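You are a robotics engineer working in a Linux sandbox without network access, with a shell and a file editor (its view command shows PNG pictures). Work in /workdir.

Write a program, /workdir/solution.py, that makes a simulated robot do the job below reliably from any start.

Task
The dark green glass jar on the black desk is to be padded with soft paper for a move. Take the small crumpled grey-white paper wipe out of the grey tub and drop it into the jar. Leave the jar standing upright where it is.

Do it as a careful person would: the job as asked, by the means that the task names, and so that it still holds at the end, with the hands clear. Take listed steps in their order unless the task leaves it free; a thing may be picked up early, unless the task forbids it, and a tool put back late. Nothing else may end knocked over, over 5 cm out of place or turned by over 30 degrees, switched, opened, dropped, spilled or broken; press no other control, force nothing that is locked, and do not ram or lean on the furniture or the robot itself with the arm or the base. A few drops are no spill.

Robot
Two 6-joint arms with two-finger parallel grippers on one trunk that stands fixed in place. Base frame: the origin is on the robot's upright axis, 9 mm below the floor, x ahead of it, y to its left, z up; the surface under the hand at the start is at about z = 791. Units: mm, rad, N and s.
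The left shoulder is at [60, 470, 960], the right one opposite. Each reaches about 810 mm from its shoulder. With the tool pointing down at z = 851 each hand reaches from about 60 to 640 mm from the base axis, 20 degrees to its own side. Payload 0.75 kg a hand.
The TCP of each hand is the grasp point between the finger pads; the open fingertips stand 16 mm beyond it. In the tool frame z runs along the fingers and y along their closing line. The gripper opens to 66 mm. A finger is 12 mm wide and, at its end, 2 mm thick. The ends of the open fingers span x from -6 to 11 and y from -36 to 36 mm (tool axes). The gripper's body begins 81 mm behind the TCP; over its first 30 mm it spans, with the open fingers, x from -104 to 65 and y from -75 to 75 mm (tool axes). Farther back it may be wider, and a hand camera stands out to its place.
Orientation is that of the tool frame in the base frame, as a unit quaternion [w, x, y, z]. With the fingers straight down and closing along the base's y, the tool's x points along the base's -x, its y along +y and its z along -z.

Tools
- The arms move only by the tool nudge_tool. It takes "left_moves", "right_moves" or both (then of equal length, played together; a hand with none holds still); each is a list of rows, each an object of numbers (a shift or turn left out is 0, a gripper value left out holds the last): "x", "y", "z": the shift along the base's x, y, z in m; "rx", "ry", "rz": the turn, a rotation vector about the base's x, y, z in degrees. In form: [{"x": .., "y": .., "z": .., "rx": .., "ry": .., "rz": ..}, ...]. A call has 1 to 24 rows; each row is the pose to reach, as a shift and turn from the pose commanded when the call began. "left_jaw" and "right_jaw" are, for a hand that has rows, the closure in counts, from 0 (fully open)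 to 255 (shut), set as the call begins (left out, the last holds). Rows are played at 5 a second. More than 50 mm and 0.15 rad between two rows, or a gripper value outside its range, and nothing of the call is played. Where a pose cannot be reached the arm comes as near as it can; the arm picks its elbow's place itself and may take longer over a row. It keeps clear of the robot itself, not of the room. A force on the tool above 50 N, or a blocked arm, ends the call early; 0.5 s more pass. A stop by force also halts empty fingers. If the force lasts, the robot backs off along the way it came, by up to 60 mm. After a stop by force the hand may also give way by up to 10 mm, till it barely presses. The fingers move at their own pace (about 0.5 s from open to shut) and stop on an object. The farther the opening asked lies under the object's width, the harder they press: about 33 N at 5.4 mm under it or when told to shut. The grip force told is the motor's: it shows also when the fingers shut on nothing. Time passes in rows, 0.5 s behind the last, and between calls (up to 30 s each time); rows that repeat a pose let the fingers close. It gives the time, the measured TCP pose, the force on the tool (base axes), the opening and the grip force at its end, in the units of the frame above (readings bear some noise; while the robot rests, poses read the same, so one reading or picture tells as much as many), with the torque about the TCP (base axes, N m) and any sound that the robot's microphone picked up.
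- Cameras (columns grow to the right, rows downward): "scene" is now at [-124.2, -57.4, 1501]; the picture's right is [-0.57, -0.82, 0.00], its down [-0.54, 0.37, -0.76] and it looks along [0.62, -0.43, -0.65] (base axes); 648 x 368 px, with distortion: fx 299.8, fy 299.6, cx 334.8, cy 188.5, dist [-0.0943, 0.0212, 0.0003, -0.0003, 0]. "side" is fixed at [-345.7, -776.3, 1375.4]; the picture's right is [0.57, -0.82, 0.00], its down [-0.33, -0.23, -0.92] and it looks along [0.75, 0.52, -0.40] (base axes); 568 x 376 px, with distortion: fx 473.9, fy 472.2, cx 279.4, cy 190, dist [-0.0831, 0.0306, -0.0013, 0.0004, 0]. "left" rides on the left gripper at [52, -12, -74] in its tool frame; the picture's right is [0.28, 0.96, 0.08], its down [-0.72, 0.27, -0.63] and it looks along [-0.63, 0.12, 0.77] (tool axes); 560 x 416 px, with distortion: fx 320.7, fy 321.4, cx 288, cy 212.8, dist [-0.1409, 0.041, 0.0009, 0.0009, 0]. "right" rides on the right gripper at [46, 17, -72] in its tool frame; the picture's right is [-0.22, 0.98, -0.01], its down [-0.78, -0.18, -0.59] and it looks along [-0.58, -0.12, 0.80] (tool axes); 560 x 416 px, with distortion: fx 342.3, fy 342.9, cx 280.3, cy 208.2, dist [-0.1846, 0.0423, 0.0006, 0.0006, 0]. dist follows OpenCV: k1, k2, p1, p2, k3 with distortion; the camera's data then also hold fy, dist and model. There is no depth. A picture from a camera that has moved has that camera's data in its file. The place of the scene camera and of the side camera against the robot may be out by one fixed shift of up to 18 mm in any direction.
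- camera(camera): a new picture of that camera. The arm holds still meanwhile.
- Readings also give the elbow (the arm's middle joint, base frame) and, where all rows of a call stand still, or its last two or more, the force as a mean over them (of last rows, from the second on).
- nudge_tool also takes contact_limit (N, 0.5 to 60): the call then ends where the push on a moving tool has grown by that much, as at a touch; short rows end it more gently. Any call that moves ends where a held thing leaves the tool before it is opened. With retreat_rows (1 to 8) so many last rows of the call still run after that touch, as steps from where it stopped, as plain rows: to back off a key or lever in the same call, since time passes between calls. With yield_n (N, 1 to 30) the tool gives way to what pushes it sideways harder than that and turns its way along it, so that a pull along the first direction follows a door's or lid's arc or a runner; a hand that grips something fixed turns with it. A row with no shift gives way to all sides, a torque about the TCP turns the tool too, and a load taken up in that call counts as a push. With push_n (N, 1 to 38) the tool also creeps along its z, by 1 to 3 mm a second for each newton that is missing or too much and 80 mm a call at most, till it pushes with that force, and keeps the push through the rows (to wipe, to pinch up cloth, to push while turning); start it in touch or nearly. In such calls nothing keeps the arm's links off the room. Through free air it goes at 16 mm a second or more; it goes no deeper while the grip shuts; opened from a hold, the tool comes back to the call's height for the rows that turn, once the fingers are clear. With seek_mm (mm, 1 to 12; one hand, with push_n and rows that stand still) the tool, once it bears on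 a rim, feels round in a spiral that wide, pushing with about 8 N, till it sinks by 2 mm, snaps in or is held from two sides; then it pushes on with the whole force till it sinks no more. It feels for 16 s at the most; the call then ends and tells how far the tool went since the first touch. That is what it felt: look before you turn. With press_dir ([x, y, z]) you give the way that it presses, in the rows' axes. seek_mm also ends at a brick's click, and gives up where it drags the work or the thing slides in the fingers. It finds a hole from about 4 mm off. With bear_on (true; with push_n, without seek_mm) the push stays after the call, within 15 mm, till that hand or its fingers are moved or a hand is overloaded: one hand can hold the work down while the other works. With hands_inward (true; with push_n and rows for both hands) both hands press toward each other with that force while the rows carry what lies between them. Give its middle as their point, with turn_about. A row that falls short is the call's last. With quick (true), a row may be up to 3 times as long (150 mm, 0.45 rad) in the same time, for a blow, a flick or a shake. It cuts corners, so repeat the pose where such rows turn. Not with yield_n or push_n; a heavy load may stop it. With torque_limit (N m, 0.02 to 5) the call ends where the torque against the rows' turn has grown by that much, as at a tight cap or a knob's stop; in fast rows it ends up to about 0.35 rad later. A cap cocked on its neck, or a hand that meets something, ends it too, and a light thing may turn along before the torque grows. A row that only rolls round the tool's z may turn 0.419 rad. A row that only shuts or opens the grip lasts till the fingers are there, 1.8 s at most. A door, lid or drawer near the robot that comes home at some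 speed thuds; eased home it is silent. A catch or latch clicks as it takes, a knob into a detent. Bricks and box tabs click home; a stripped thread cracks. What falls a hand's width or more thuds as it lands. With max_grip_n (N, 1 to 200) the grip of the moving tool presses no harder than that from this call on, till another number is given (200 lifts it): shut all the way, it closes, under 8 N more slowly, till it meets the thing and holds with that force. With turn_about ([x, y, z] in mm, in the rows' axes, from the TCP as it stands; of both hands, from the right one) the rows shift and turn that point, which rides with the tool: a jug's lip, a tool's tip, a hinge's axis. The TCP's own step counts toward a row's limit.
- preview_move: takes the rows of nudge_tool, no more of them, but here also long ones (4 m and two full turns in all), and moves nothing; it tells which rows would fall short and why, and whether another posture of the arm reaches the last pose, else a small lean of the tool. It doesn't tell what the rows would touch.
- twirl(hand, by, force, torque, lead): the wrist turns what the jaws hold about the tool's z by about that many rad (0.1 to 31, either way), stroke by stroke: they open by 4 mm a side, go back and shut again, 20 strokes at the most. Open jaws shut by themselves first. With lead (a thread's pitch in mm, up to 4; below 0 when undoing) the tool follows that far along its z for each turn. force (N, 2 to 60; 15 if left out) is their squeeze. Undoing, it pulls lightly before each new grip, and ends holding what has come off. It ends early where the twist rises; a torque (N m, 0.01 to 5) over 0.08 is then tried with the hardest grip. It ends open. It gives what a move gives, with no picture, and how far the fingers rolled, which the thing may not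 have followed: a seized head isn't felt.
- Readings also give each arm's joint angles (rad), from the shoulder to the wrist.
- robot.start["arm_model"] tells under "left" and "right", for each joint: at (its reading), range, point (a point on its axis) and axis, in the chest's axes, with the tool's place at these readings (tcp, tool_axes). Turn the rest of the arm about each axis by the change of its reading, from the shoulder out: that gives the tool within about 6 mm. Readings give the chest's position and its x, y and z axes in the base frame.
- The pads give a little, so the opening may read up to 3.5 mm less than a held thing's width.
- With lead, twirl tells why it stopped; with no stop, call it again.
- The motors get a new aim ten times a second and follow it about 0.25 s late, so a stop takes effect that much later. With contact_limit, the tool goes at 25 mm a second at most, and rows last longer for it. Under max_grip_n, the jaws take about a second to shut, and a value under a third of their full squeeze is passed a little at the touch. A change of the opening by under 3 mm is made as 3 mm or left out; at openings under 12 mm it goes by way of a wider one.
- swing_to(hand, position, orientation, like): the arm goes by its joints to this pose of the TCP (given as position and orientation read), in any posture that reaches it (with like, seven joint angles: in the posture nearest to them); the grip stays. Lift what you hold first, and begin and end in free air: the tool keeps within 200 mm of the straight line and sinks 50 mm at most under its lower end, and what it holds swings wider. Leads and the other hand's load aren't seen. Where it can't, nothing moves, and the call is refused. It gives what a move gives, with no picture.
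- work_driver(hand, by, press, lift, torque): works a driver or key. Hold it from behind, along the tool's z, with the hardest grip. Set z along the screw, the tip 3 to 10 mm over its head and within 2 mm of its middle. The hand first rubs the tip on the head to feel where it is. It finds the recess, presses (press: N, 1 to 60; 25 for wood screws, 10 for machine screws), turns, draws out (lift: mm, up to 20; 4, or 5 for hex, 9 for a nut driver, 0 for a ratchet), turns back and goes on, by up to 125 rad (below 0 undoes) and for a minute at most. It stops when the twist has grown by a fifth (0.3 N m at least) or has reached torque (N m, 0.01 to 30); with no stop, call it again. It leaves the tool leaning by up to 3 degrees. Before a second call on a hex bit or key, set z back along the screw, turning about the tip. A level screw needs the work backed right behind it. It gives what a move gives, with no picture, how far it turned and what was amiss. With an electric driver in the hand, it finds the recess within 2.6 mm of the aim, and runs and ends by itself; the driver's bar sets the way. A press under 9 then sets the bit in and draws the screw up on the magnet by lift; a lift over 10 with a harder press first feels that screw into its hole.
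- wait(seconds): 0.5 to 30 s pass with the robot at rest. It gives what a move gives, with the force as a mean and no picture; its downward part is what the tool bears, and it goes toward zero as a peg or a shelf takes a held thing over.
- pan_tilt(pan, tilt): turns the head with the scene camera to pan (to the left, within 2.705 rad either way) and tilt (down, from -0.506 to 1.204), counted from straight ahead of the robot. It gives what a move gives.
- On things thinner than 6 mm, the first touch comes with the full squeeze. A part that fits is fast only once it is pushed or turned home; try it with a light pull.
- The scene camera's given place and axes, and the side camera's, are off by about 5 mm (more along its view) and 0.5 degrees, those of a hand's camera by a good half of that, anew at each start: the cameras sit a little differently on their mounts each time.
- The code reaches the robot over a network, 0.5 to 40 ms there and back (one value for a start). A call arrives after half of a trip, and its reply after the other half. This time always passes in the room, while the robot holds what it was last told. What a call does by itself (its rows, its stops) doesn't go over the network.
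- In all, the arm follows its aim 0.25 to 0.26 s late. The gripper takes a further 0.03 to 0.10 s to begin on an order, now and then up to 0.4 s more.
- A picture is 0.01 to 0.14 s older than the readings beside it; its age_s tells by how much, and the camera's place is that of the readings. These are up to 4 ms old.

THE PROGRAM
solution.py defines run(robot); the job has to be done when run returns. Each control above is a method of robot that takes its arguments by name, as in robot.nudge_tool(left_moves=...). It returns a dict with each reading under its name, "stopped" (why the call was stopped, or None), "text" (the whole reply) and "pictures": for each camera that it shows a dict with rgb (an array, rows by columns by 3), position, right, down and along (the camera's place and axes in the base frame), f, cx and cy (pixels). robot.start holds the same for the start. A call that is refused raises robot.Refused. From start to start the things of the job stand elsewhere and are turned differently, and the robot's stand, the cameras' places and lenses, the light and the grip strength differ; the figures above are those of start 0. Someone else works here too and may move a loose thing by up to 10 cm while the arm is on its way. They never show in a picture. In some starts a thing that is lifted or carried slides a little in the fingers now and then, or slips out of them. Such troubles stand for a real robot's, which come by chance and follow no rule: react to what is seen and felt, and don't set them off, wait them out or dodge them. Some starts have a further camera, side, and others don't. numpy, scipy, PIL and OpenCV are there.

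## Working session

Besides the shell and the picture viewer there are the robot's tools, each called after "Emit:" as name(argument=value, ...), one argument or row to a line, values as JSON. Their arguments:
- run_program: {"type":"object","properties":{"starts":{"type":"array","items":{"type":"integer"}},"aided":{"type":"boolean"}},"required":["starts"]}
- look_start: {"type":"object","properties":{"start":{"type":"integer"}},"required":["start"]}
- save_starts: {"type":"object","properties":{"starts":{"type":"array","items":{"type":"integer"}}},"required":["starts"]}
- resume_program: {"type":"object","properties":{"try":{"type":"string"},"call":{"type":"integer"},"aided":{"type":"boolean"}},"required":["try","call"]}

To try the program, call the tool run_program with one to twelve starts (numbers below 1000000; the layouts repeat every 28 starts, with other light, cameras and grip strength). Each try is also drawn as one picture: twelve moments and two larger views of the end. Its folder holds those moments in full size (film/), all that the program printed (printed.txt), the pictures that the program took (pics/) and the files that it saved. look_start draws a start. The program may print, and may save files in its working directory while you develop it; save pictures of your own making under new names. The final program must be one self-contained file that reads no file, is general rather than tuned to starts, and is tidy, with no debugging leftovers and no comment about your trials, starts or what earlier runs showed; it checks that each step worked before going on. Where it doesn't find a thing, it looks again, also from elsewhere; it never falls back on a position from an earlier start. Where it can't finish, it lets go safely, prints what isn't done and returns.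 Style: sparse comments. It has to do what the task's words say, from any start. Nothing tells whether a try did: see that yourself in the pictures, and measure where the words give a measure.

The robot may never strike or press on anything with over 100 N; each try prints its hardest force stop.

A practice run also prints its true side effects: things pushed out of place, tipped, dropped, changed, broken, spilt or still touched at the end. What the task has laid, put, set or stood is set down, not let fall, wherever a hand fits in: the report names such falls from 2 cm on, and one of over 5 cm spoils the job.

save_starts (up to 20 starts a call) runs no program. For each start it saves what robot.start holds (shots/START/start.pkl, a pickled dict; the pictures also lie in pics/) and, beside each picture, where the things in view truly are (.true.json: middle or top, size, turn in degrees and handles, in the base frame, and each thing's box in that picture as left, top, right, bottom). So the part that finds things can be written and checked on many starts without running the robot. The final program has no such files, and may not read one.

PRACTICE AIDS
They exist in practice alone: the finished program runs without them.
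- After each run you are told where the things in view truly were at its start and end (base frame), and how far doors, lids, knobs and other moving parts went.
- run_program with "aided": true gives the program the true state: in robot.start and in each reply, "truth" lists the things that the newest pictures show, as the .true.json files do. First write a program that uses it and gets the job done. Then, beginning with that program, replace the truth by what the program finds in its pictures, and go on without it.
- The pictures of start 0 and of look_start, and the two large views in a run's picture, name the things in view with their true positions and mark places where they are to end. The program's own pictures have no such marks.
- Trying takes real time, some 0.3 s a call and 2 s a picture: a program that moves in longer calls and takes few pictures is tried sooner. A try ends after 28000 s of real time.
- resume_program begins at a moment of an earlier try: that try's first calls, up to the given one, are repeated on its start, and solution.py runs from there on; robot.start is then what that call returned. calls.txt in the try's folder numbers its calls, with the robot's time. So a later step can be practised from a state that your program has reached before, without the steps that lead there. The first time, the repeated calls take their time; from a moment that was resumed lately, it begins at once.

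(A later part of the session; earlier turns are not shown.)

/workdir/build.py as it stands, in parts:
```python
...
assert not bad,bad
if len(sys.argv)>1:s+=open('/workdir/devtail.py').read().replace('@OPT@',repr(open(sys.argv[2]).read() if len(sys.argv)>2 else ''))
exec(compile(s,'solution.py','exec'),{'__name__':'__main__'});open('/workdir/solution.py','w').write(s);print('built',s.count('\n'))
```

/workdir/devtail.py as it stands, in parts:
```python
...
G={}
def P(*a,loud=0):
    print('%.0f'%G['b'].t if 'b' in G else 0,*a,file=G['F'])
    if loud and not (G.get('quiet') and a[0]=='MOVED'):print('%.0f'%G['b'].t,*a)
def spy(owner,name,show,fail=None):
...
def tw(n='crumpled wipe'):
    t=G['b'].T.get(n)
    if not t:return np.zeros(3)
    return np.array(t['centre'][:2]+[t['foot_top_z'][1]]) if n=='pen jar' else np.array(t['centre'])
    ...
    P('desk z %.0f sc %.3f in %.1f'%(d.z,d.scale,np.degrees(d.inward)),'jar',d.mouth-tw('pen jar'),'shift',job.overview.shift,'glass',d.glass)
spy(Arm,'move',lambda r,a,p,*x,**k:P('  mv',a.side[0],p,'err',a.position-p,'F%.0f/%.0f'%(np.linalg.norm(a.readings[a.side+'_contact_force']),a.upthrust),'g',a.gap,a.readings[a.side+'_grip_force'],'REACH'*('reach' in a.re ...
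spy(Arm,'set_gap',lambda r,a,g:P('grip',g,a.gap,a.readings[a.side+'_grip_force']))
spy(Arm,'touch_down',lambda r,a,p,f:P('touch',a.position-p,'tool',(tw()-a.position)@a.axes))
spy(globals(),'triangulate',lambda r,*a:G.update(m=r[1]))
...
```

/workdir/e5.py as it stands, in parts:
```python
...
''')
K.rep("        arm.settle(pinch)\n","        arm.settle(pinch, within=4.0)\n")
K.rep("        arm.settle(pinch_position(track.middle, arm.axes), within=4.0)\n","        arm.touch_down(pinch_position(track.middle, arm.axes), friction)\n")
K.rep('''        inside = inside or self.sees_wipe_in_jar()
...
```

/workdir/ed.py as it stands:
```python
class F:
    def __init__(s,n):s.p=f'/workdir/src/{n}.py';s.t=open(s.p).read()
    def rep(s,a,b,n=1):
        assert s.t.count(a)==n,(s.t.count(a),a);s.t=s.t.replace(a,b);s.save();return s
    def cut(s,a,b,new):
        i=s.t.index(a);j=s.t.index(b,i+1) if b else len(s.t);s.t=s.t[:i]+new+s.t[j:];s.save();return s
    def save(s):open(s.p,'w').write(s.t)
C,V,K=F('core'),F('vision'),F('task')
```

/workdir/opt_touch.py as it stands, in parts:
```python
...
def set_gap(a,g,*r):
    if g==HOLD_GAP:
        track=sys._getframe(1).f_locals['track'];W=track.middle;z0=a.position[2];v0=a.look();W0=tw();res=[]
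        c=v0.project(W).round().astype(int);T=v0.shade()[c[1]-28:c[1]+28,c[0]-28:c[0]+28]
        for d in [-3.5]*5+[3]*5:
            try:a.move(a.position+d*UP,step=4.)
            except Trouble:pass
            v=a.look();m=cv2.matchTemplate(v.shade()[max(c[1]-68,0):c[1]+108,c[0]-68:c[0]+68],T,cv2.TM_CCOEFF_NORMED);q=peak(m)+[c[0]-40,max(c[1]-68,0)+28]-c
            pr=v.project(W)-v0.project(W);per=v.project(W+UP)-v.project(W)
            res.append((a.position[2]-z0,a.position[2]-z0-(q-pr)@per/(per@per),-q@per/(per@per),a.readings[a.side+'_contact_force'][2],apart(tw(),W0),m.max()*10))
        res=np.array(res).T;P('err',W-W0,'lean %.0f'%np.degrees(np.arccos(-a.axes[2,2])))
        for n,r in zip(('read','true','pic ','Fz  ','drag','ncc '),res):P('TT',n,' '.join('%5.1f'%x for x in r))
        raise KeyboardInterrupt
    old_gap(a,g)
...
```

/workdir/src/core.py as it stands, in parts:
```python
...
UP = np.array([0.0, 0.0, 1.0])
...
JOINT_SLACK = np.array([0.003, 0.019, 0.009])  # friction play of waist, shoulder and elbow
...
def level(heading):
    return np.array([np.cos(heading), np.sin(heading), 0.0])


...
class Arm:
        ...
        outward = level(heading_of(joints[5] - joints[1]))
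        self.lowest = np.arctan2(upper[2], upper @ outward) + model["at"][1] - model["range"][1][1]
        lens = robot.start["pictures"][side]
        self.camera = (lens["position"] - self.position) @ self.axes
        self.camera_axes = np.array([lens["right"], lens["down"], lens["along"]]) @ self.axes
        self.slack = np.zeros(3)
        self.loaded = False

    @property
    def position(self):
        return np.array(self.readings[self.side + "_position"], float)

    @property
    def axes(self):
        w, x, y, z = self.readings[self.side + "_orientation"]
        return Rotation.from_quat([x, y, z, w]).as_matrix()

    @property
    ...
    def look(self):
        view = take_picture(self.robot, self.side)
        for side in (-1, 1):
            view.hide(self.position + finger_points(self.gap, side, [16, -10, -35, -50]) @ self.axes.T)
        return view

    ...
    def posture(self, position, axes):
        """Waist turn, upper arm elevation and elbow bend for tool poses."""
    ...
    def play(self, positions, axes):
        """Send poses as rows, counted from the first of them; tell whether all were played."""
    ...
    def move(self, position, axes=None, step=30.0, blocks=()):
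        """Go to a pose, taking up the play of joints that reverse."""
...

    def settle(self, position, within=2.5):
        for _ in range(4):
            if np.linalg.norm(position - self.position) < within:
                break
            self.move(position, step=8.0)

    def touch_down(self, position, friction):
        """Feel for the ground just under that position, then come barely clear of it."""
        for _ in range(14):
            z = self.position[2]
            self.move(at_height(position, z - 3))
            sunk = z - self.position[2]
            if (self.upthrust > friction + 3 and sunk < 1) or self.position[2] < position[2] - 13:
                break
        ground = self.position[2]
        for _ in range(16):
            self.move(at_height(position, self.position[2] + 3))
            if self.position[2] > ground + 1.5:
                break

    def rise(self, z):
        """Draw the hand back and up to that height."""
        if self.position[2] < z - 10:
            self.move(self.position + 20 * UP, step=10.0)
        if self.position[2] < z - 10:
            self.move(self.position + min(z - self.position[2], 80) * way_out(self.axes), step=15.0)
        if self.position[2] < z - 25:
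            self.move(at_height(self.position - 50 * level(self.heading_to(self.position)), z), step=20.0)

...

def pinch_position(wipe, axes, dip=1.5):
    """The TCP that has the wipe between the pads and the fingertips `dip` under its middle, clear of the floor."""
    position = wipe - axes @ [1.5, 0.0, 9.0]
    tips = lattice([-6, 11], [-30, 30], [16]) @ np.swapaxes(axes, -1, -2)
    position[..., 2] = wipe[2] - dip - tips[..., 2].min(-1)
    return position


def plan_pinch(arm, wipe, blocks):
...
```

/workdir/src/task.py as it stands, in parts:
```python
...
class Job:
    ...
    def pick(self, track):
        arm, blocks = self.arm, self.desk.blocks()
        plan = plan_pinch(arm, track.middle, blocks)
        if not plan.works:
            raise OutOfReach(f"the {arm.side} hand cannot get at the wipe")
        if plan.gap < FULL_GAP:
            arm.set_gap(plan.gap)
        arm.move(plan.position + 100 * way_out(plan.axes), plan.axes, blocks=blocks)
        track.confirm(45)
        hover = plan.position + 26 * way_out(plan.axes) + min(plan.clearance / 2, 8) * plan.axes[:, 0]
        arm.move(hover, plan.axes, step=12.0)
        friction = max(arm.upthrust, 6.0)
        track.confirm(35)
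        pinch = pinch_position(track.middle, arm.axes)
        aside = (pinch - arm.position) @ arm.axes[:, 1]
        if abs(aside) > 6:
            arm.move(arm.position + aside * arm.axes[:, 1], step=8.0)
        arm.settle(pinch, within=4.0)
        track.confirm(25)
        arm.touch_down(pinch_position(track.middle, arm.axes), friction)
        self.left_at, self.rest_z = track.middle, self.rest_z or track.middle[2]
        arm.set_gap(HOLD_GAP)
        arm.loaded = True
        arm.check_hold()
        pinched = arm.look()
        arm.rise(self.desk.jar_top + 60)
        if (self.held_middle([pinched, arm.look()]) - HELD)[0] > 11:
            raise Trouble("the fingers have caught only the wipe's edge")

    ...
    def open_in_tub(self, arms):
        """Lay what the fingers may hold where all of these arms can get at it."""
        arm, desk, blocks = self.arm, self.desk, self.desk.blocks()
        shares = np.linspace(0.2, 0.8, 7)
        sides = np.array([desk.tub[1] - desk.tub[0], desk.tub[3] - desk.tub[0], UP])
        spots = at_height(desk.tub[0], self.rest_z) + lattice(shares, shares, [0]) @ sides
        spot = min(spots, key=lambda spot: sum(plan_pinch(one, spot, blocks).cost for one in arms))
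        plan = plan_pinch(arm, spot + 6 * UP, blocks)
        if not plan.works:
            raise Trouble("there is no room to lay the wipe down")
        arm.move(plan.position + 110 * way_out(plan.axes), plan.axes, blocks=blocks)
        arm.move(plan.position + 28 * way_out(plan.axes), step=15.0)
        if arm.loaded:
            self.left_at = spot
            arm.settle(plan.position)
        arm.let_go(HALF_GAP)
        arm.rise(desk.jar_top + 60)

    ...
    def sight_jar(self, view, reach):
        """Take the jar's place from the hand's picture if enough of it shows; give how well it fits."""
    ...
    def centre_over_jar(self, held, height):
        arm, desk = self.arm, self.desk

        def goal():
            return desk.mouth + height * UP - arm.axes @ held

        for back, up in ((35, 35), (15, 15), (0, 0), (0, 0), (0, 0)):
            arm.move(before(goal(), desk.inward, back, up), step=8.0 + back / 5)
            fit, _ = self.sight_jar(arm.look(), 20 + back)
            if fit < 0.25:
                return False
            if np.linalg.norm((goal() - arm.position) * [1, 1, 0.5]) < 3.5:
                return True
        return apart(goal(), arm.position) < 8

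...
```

```bash
cd /workdir && cat > e6.py <<'EOF'
from ed import *
C.cut('''    @property
    def upthrust(self):''','''    @property
    def shut(self):''','')
C.cut("    def touch_down(self","    def rise(self, z):",'''    def nod(self, angle):
        """Raise the whole arm about the shoulder; give the share of that way which the hand makes."""
        start, axes = self.position, self.axes
        turn = Rotation.from_rotvec(angle * np.cross(level(self.posture(start, axes)[0]), UP))
        aim = self.shoulder + turn.apply(start - self.shoulder)
        self.play(np.array([start, aim]), np.array([axes, turn.as_matrix() @ axes]))
        return (self.position - start)[2] / (aim - start)[2]

    def touch_down(self, step=0.006):
        """Feel for the ground just under the fingertips, then come barely clear of it."""
        lowest = self.position[2] - 17
        patience = 4 + 1.3 * (self.slack + JOINT_SLACK)[1] // step
        while patience > 0 and self.position[2] > lowest:
            patience = 3 if self.nod(-step) > 0.35 else patience - 1
        ground = self.position[2]
        for _ in range(20):
            if self.position[2] < ground + 2:
                self.nod(step)
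        self.slack[1] = JOINT_SLACK[1]

''')
C.cut("def pinch_position(","    position = wipe - axes",'''def pinch_position(wipe, axes):
    """The TCP that has the wipe between the pads and the fingertips level with its middle."""
''')
C.rep("wipe[2] - dip - tips","wipe[2] - tips")
K.rep("        friction = max(arm.upthrust, 6.0)\n","")
K.rep("        arm.settle(pinch, within=4.0)\n","        arm.settle(pinch)\n")
K.rep("        arm.touch_down(pinch_position(track.middle, arm.axes), friction)\n","        arm.settle(pinch_position(track.middle, arm.axes))\n        arm.touch_down()\n")
C.rep('''    def settle(self, position, within=2.5):
        for _ in range(4):
            if np.linalg.norm(position - self.position) < within:
                break
            self.move(position, step=8.0)
''','''    def is_at(self, position):
        return np.linalg.norm((position - self.position) * [1, 1, 0.6]) < 3.2

    def settle(self, position):
        for _ in range(4):
            if not self.is_at(position):
                self.move(position, step=8.0)
''')
K.rep("if np.linalg.norm((goal() - arm.position) * [1, 1, 0.5]) < 3.5:","if arm.is_at(goal()):")
K.rep('''            fit, _ = self.sight_jar(arm.look(), 20 + back)
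            if fit < 0.25:''','''            fit, shown = self.sight_jar(arm.look(), 20 + back)
            if fit < 0.25 and (shown > 0.2 or back == 0):''')
K.rep("plan_pinch(arm, spot + 6 * UP, blocks)","plan_pinch(arm, spot + 3 * UP, blocks)")
EOF
python e6.py && python - <<'EOF'
s=open('devtail.py').read()
s=s.replace("spy(Arm,'touch_down',lambda r,a,p,f:P('touch',a.position-p,'tool',(tw()-a.position)@a.axes))","spy(Arm,'nod',lambda r,a,g:G.setdefault('nods',[]).append((g,a.position[2])))\nspy(Arm,'touch_down',lambda r,a:P('touch','['+' '.join(('%.0f' if g<0 else '%.0f^')%(z-G['pz']) for g,z in G.pop('nods'))+']'))\nspy(Arm,'settle',lambda r,a,p:G.update(pz=p[2]))")
s=s.replace("a.upthrust","a.readings[a.side+'_contact_force'][2]")
open('devtail.py','w').write(s)
EOF
python build.py dev && python mock.py 016_start9
```

```text
built 1283
The wipe is in the jar.
```

```bash
cd /workdir && wc -l src/*.py solution.py && cat src/core.py
```

```text
   455 src/core.py
   251 src/core_old.py
   439 src/task.py
   313 src/vision.py
  1283 solution.py
  2741 total
"""Take the crumpled wipe out of the tub and drop it into the green jar."""
from contextlib import suppress
from copy import copy
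from dataclasses import dataclass

import cv2
import numpy as np
from scipy import ndimage
from scipy.optimize import least_squares
from scipy.spatial.transform import Rotation, Slerp

UP = np.array([0.0, 0.0, 1.0])
SIDES = ("left", "right")
ATTEMPTS = 8
SEARCHES = 3

# Usual sizes in mm; the workplace's own scale is measured at each run.
FLOOR = 9.0
DESK_HEIGHT = 750.0
SCREEN_WIDTH = 624.0
SCREEN_RISE = 139.0
WIPE_RADIUS = 21.8
WIPE_RISE = 14.7
WIPE_FLATNESS = 0.72
JAR_RADIUS = 35.0
GLASS_RADIUS = 38.0
JAR_HEIGHT = 3.53  # in radii
TUB_SHAPE = np.array([0.87, 1.0, 0.3])  # depth, width and height, in widths

# Counted inward and to the left from the screen's lower left corner.
DESK_TOP = np.array([[-440, 125], [-620, 250]])
FURNITURE = (  # from, to, radius, top, bottom
    ((20, 9), (20, -650), 15, 540, 0),  # monitor
    ((-102, 258), (193, 258), 30, 470, 0),  # rack beside the desk
    ((-102, 258), (-102, 750), 30, 470, 285),
    ((-302, 289), (193, 289), 30, 150, 0))

HELD = np.array([3.0, 0.0, 14.0])  # the held wipe's middle in the tool frame
FULL_GAP = 66.0
HALF_GAP = 48.0
SHUT_GAP = 22.0
HOLD_GAP = 11.0
TIGHT_GAP = 5.0
MAX_ROWS = 24
MAX_STRIDE = 49.0
MAX_TURN = 0.145
JOINT_SLACK = np.array([0.003, 0.019, 0.009])  # friction play of waist, shoulder and elbow


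class Trouble(Exception):
    """A step did not work."""


class Slipped(Trouble):
    pass


class OutOfReach(Trouble):
    pass


class Lost(Trouble):
    pass


# ---------------------------------------------------------------- geometry

def unit(v):
    return v / np.linalg.norm(v, axis=-1, keepdims=True)


def level(heading):
    return np.array([np.cos(heading), np.sin(heading), 0.0])


def ring(count):
    return np.array([level(angle) for angle in np.linspace(0, 2 * np.pi, count, endpoint=False)])


def heading_of(v):
    return np.arctan2(v[1], v[0])


def at_height(point, z):
    return np.array([point[0], point[1], z], float)


def apart(a, b):
    return float(np.hypot(a[0] - b[0], a[1] - b[1]))


def tool_axes(heading, lean, roll=0.0):
    """Fingers down, then leaned forward along the heading and rolled about themselves."""
    angles = np.stack(np.broadcast_arrays(heading, np.pi - lean, roll), -1)
    return Rotation.from_euler("ZYZ", angles).as_matrix()


def way_out(axes):
    return unit(UP - axes[:, 2])


@dataclass
class Block:
    """An upright obstacle: all within `radius` of the stretch a-b, from `bottom` to `top`."""
    a: np.ndarray
    b: np.ndarray
    radius: float
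    top: float
    bottom: float = 0.0

    def distance(self, points):
        run = (self.b - self.a)[:2]
        offset = points[..., :2] - self.a[:2]
        share = np.clip(offset @ run / max(run @ run, 1e-6), 0, 1)
        aside = np.linalg.norm(offset - share[..., None] * run, axis=-1) - self.radius
        above = np.maximum(points[..., 2] - self.top, self.bottom - points[..., 2])
        outside = np.hypot(np.maximum(aside, 0), np.maximum(above, 0))
        return outside + np.minimum(np.maximum(aside, above), 0)


def lattice(xs, ys, zs):
    return np.stack(np.meshgrid(xs, ys, zs), -1).reshape(-1, 3).astype(float)


def finger_points(gap, side, depths):
    slices = []
    for z in depths:
        back = (16 - z) / 76
        xs = np.linspace(-6 - 34 * back, 11 + 5 * back, 3)
        slices.append(lattice(xs, side * (gap / 2 + np.array([0, 3 + 35 * back])), [z]))
    return np.vstack(slices)


def halve_long_steps(positions, axes):
    turns = Rotation.from_matrix(axes)
    strides, angles = np.linalg.norm(np.diff(positions, axis=0), axis=1), (turns[1:] * turns[:-1].inv()).magnitude()
    long, order = np.flatnonzero((strides > MAX_STRIDE) | (angles > MAX_TURN)), np.arange(len(axes))
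    return (np.insert(positions, long + 1, (positions[long] + positions[long + 1]) / 2, axis=0),
            Slerp(order, turns)(np.sort(np.r_[order, long + 0.5])).as_matrix())


def forearm_axes(posture):
    turn, rise, bend = np.moveaxis(posture, -1, 0)
    return tool_axes(turn, np.pi / 2 + rise - bend)


# ---------------------------------------------------------------- arms

class Arm:
    def __init__(self, robot, side, readings):
        self.robot, self.side, self.readings = robot, side, readings
        model = robot.start["arm_model"][side]
        joints = np.array(model["point"])
        self.shoulder = joints[1] + robot.start["chest position"]
        upper = joints[3] - joints[1]
        self.upper = np.linalg.norm(upper)
        self.fore = np.linalg.norm(joints[5] - joints[3])
        self.hand = np.linalg.norm(model["tcp"] - joints[5])
        outward = level(heading_of(joints[5] - joints[1]))
        self.lowest = np.arctan2(upper[2], upper @ outward) + model["at"][1] - model["range"][1][1]
        lens = robot.start["pictures"][side]
        self.camera = (lens["position"] - self.position) @ self.axes
        self.camera_axes = np.array([lens["right"], lens["down"], lens["along"]]) @ self.axes
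        self.slack = np.zeros(3)
        self.loaded = False

    @property
    def position(self):
        return np.array(self.readings[self.side + "_position"], float)

    @property
    def axes(self):
        w, x, y, z = self.readings[self.side + "_orientation"]
        return Rotation.from_quat([x, y, z, w]).as_matrix()

    @property
    def gap(self):
        return self.readings[self.side + "_opening"]

    @property
    def shut(self):
        return self.gap < SHUT_GAP

    @property
    def squeezes(self):
        return self.readings[self.side + "_grip_force"] > 0.45

    def look(self):
        view = take_picture(self.robot, self.side)
        for side in (-1, 1):
            view.hide(self.position + finger_points(self.gap, side, [16, -10, -35, -50]) @ self.axes.T)
        return view

    def heading_to(self, point):
        return heading_of(point - self.shoulder)

    def posture(self, position, axes):
        """Waist turn, upper arm elevation and elbow bend for tool poses."""
        wrist = position - self.hand * axes[..., 2] - self.shoulder
        span = np.linalg.norm(wrist, axis=-1)
        cosine = (span ** 2 - self.upper ** 2 - self.fore ** 2) / (2 * self.upper * self.fore)
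        bend = np.arccos(np.clip(cosine, -1, 1))
        rise = np.arctan2(self.fore * np.sin(bend), self.upper + self.fore * np.cos(bend))
        turn = np.arctan2(wrist[..., 1], wrist[..., 0])
        return np.stack([turn, np.arcsin(wrist[..., 2] / span) + rise, bend], -1)

    def elbow_and_wrist(self, posture):
        elbow = self.shoulder + self.upper * tool_axes(posture[..., 0], np.pi / 2 + posture[..., 1])[..., 2]
        return elbow, elbow + self.fore * forearm_axes(posture)[..., 2]

    def wrist_angles(self, position, axes):
        hand = np.swapaxes(forearm_axes(self.posture(position, axes)), -1, -2) @ axes
        return np.arccos(np.clip(hand[..., 2, 2], -1, 1)), np.arctan2(hand[..., 2, 1], -hand[..., 2, 0])

    def reserve(self, position, axes):
        """Joint travel left at tool poses, in rad; below zero they are out of reach."""
        _, rise, bend = np.moveaxis(self.posture(position, axes), -1, 0)
        pitch, roll = self.wrist_angles(position, axes)
        return np.minimum.reduce([rise - self.lowest - 0.03, (bend - 0.46) / 2, 2.75 - bend,
                                  (pitch - 0.15) / 2, (3.0 - np.abs(roll)) / 3])

    def outline(self, gap):
        """Points on the gripper and, if it is shut, on the wipe, in the tool frame."""
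        depths = np.linspace(16, -60, 6)
        return np.vstack([
            HELD + (gap < SHUT_GAP) * WIPE_RADIUS * unit(lattice([-1, 0, 1], [-1, 0, 1], [0.5])),
            finger_points(gap, -1, depths), finger_points(gap, 1, depths),
            lattice([-38, -8, 22], np.linspace(-75, 75, 7), [-76, -96]),
            lattice([-104, -80, -56], [-24, 0, 24], [-85, -125]),
            self.camera + lattice([-9, 9], [-9, 9], [-18, 0]) @ self.camera_axes,
            np.linspace(self.camera, [25, self.camera[1], -105], 4)])

    def clearance(self, position, axes, gap, blocks):
        """Least distance of gripper, wrist and forearm from the blocks at tool poses."""
        gripper = position[..., None, :] + self.outline(gap) @ np.swapaxes(axes, -1, -2)
        elbow, wrist = self.elbow_and_wrist(self.posture(position, axes))
        neck = np.linspace(wrist + 70 * axes[..., 2], wrist, 3, axis=-2)
        points = np.concatenate([gripper, neck, np.linspace(wrist, elbow, 8, axis=-2)], axis=-2)
        girth = np.r_[np.zeros(gripper.shape[-2]), 38, 44, 55, np.full(8, 42)]
        sureness = np.clip(2.2 - np.linalg.norm(points - position[..., None, :], axis=-1) / 100, 1, 2)
        return np.min([((block.distance(points) - girth) * sureness).min(-1) for block in blocks], axis=0)

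    def miss(self, origin, rays, position, axes):
        """By how much the rays pass the arm at a tool pose."""
        elbow, wrist = self.elbow_and_wrist(self.posture(position, axes))
        hand = position + np.array([[0, 0, -5], [0, 0, -60], [-25, 0, -110]]) @ axes.T
        balls = np.vstack([np.linspace(self.shoulder, elbow, 7), np.linspace(elbow, wrist, 7), hand]) - origin
        along = np.maximum(rays @ balls.T, 0)
        radii = np.r_[np.full(7, 42), np.full(7, 52), 42, 75, 85]
        return (np.sqrt(np.maximum(np.sum(balls ** 2, 1) - along ** 2, 0)) - radii).min(-1)

    def stands(self, toward):
        """Drawn-in poses, more or less facing the given point."""
        headings = self.heading_to(toward) + np.radians(np.arange(-50, 36, 17))
        return [(self.shoulder + 200 * level(heading) + 140 * UP, tool_axes(heading, 0.0)) for heading in headings]

    def pose_to_see(self, target, height, aside, blocks):
        """The most upright free pose, at least so high over the target, that shows it past the fingertips."""
        axes = tool_axes(self.heading_to(target), np.arange(0.05, 0.8, 0.02))
        sight = axes @ ([0.0, 0.0, 30.0] - self.camera)
        lens = axes @ self.camera
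        for raised in range(0, 121, 20):
            positions = target - lens + sight * (height + raised + lens[:, 2:]) / sight[:, 2:] + aside * axes[..., 1]
            reserve = np.minimum(self.reserve(positions, axes), 0.07)
            reserve[self.clearance(positions, axes, FULL_GAP, blocks) < 40] = -1
            if reserve.max() > 0:
                return positions[np.argmax(reserve)], axes[np.argmax(reserve)]
        raise OutOfReach(f"the {self.side} hand cannot get a view of the wipe")

    def path(self, position, axes, step, bulge):
        """Poses from the present one to the goal, rolling the way round that the wrist allows."""
        start, start_axes = self.position, self.axes
        tip = Rotation.align_vectors(axes[:, 2], start_axes[:, 2])[0]
        roll = Rotation.from_matrix((tip.as_matrix() @ start_axes).T @ axes).as_rotvec()[2]
        length = np.linalg.norm(position - start) + 2.5 * np.linalg.norm(bulge)
        paths = []
        for twist in (roll, roll - np.copysign(2 * np.pi, roll)):
            count = int(np.ceil(max(length / step, np.hypot(tip.magnitude() / 0.08, twist / 0.14), 1)))
            share = np.linspace(0, 1, count + 1)[:, None]
            turned = Rotation.from_rotvec(share * tip.as_rotvec()).as_matrix() @ start_axes
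            paths.append((start + share * (position - start) + np.sin(np.pi * share) * bulge,
                          turned @ Rotation.from_rotvec(share * twist * UP).as_matrix()))
        return min(paths, key=lambda path: abs(np.unwrap(self.wrist_angles(*path)[1])[-1]))

    def detour(self, position, axes, blocks):
        """How far the way to a pose should bulge to keep off the blocks."""
        positions, turned = self.path(position, axes, 30.0, np.zeros(3))
        arch = np.sin(np.linspace(0, np.pi, len(positions)))[:, None]

        def risk(bulge):
            way = positions + arch * bulge
            near = np.maximum(40 - self.clearance(way, turned, self.gap, blocks), 0)
            short = np.maximum(-self.reserve(way, turned), 0)
            return np.mean(near ** 2) + 1e4 * np.mean(short) + 0.3 * np.linalg.norm(bulge)

        offsets = [-110, -50, 0, 50, 110]
        return min(lattice(offsets, offsets, [0, 60]), key=risk)

    def play(self, positions, axes):
        """Send poses as rows, counted from the first of them; tell whether all were played."""
        for first in range(0, len(positions) - 1, MAX_ROWS):
            part = slice(first + 1, first + 1 + MAX_ROWS)
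            shifts = (positions[part] - positions[first]) / 1000
            turns = Rotation.from_matrix(axes[part] @ axes[first].T).as_rotvec(degrees=True)
            rows = [dict(zip(("x", "y", "z", "rx", "ry", "rz"), row)) for row in np.c_[shifts, turns].tolist()]
            self.readings.update(self.robot.nudge_tool(**{self.side + "_moves": rows}))
            stopped = self.readings["stopped"]
            if stopped and "left the tool" not in stopped:
                raise Trouble(f"the {self.side} arm was {stopped}")
            self.check_hold()
            if stopped:
                return False
        return True

    def move(self, position, axes=None, step=30.0, blocks=()):
        """Go to a pose, taking up the play of joints that reverse."""
        axes = self.axes if axes is None else axes
        for _ in range(8):
            bulge = self.detour(position, axes, blocks) if blocks else np.zeros(3)
            positions, turned = self.path(position, axes, step, bulge)
            postures = self.posture(positions, turned)
            slack, self.slack = [self.slack], np.zeros(3)
            for change in np.diff(postures, axis=0):
                slack.append(np.clip(slack[-1] + 3 * change, -JOINT_SLACK, JOINT_SLACK))
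            tilted = forearm_axes(postures + slack) @ np.swapaxes(forearm_axes(postures), -1, -2) @ turned
            aims = self.elbow_and_wrist(postures + slack)[1] + self.hand * tilted[..., 2]
            aims += positions - self.elbow_and_wrist(postures)[1] - self.hand * turned[..., 2]
            if self.play(*halve_long_steps(aims, tilted)):
                behind = postures[-1] - self.posture(self.position, self.axes)
                self.slack = np.clip(slack[-1] + behind, -JOINT_SLACK, JOINT_SLACK)
                return
        raise Trouble(f"the {self.side} arm keeps being stopped")

    def is_at(self, position):
        return np.linalg.norm((position - self.position) * [1, 1, 0.6]) < 3.2

    def settle(self, position):
        for _ in range(4):
            if not self.is_at(position):
                self.move(position, step=8.0)

    def nod(self, angle):
        """Raise the whole arm about the shoulder; give the share of that way which the hand makes."""
        start, axes = self.position, self.axes
        turn = Rotation.from_rotvec(angle * np.cross(level(self.posture(start, axes)[0]), UP))
        aim = self.shoulder + turn.apply(start - self.shoulder)
        self.play(np.array([start, aim]), np.array([axes, turn.as_matrix() @ axes]))
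        return (self.position - start)[2] / (aim - start)[2]

    def touch_down(self, step=0.006):
        """Feel for the ground just under the fingertips, then come barely clear of it."""
        lowest = self.position[2] - 17
        patience = 4 + 1.3 * (self.slack + JOINT_SLACK)[1] // step
        while patience > 0 and self.position[2] > lowest:
            patience = 3 if self.nod(-step) > 0.35 else patience - 1
        ground = self.position[2]
        for _ in range(20):
            if self.position[2] < ground + 2:
                self.nod(step)
        self.slack[1] = JOINT_SLACK[1]

    def rise(self, z):
        """Draw the hand back and up to that height."""
        if self.position[2] < z - 10:
            self.move(self.position + 20 * UP, step=10.0)
        if self.position[2] < z - 10:
            self.move(self.position + min(z - self.position[2], 80) * way_out(self.axes), step=15.0)
        if self.position[2] < z - 25:
            self.move(at_height(self.position - 50 * level(self.heading_to(self.position)), z), step=20.0)

    def set_gap(self, gap, rows=4):
        closure = int(round(255 * (1 - gap / FULL_GAP)))
        order = {self.side + "_moves": [{"z": 0.0}] * rows, self.side + "_jaw": closure}
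        self.readings.update(self.robot.nudge_tool(**order))

    def feels_wipe(self):
        self.set_gap(TIGHT_GAP)
        self.loaded = self.squeezes
        return self.loaded

    def check_hold(self):
        if self.loaded and not self.squeezes and not self.feels_wipe():
            raise Slipped("the wipe is not in the fingers")

    def let_go(self, gap=FULL_GAP):
        self.loaded = False
        for _ in range(3):
            if self.gap < gap - 3:
                self.set_gap(gap)


@dataclass
class Plan:
    position: np.ndarray
    axes: np.ndarray
    gap: float
    clearance: float
    cost: float

    @property
    def works(self):
        return self.clearance > 4 and np.isfinite(self.cost)


def cheapest(arm, positions, axes, gap, blocks, cost, wanted):
    reserve = arm.reserve(positions, axes)
    clearance = np.full(len(axes), -100.0)
    usable = reserve > 0
    if usable.any():
        clearance[usable] = arm.clearance(positions[usable], axes[usable], gap, blocks)
    cost = cost + 3 * np.maximum(1 - clearance / wanted, 0) ** 2 + 5 * np.maximum(0.07 - reserve, 0)
    cost = np.where(usable, cost + 10 * (clearance <= 4), np.inf)
    best = np.argmin(cost)
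    return Plan(positions[best], axes[best], gap, clearance[best], cost[best])


def pinch_position(wipe, axes):
    """The TCP that has the wipe between the pads and the fingertips level with its middle."""
    position = wipe - axes @ [1.5, 0.0, 9.0]
    tips = lattice([-6, 11], [-30, 30], [16]) @ np.swapaxes(axes, -1, -2)
    position[..., 2] = wipe[2] - tips[..., 2].min(-1)
    return position


def plan_pinch(arm, wipe, blocks):
    swing, lean, roll = np.radians(np.vstack([
        lattice(np.arange(-60, 61, 10), np.arange(5, 56, 2.5), [0]),
        lattice(np.arange(-150, 181, 30), [0, 8, 16], np.arange(-165, 181, 15))])).T
    twist = np.abs((swing - roll + np.pi) % (2 * np.pi) - np.pi)
    axes = tool_axes(arm.heading_to(wipe) + swing, lean, roll)
    cost = 0.8 * np.abs(lean - 0.17) + 0.4 * twist + 3 * np.abs(axes[:, 2, 1]) + 20 * (twist > 2.0)
    positions = pinch_position(wipe, axes)
    plans = [cheapest(arm, positions, axes, gap, blocks, cost + extra, 22)
             for gap, extra in ((FULL_GAP, 0.0), (HALF_GAP, 0.3))]
    return min(plans, key=lambda plan: plan.cost)


def plan_release(arm, mouth, inward, blocks):
    """A pose that holds the wipe over the jar's mouth, rolled over so that the camera looks in."""
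    grid = lattice(np.arange(-48, 49, 4), np.arange(24, 61, 3), [-24, -12, 0, 12, 24])
    swing, lean, roll = np.radians(grid).T
    axes = tool_axes(inward + swing, lean, np.pi + roll)
    cost = 0.4 * np.abs(swing) + 1.2 * np.abs(lean - 0.63) + 1.2 * np.abs(roll)
    plans = []
    for height, extra in ((24, 0.0), (32, 0.3), (42, 0.7)):
        positions = mouth + height * UP - axes @ HELD
        entries = before(positions, inward)
        unwinds = np.abs(arm.wrist_angles(positions, axes)[1] - arm.wrist_angles(entries, axes)[1]) > 2
        barred = np.where(unwinds | (arm.reserve(entries, axes) < 0), np.inf, 0)
        plans.append(cheapest(arm, positions, axes, FULL_GAP, blocks, cost + extra + barred, 35))
    return min(plans, key=lambda plan: plan.cost)


def before(position, inward, back=110, up=55):
    return position - back * level(inward) + up * UP
```

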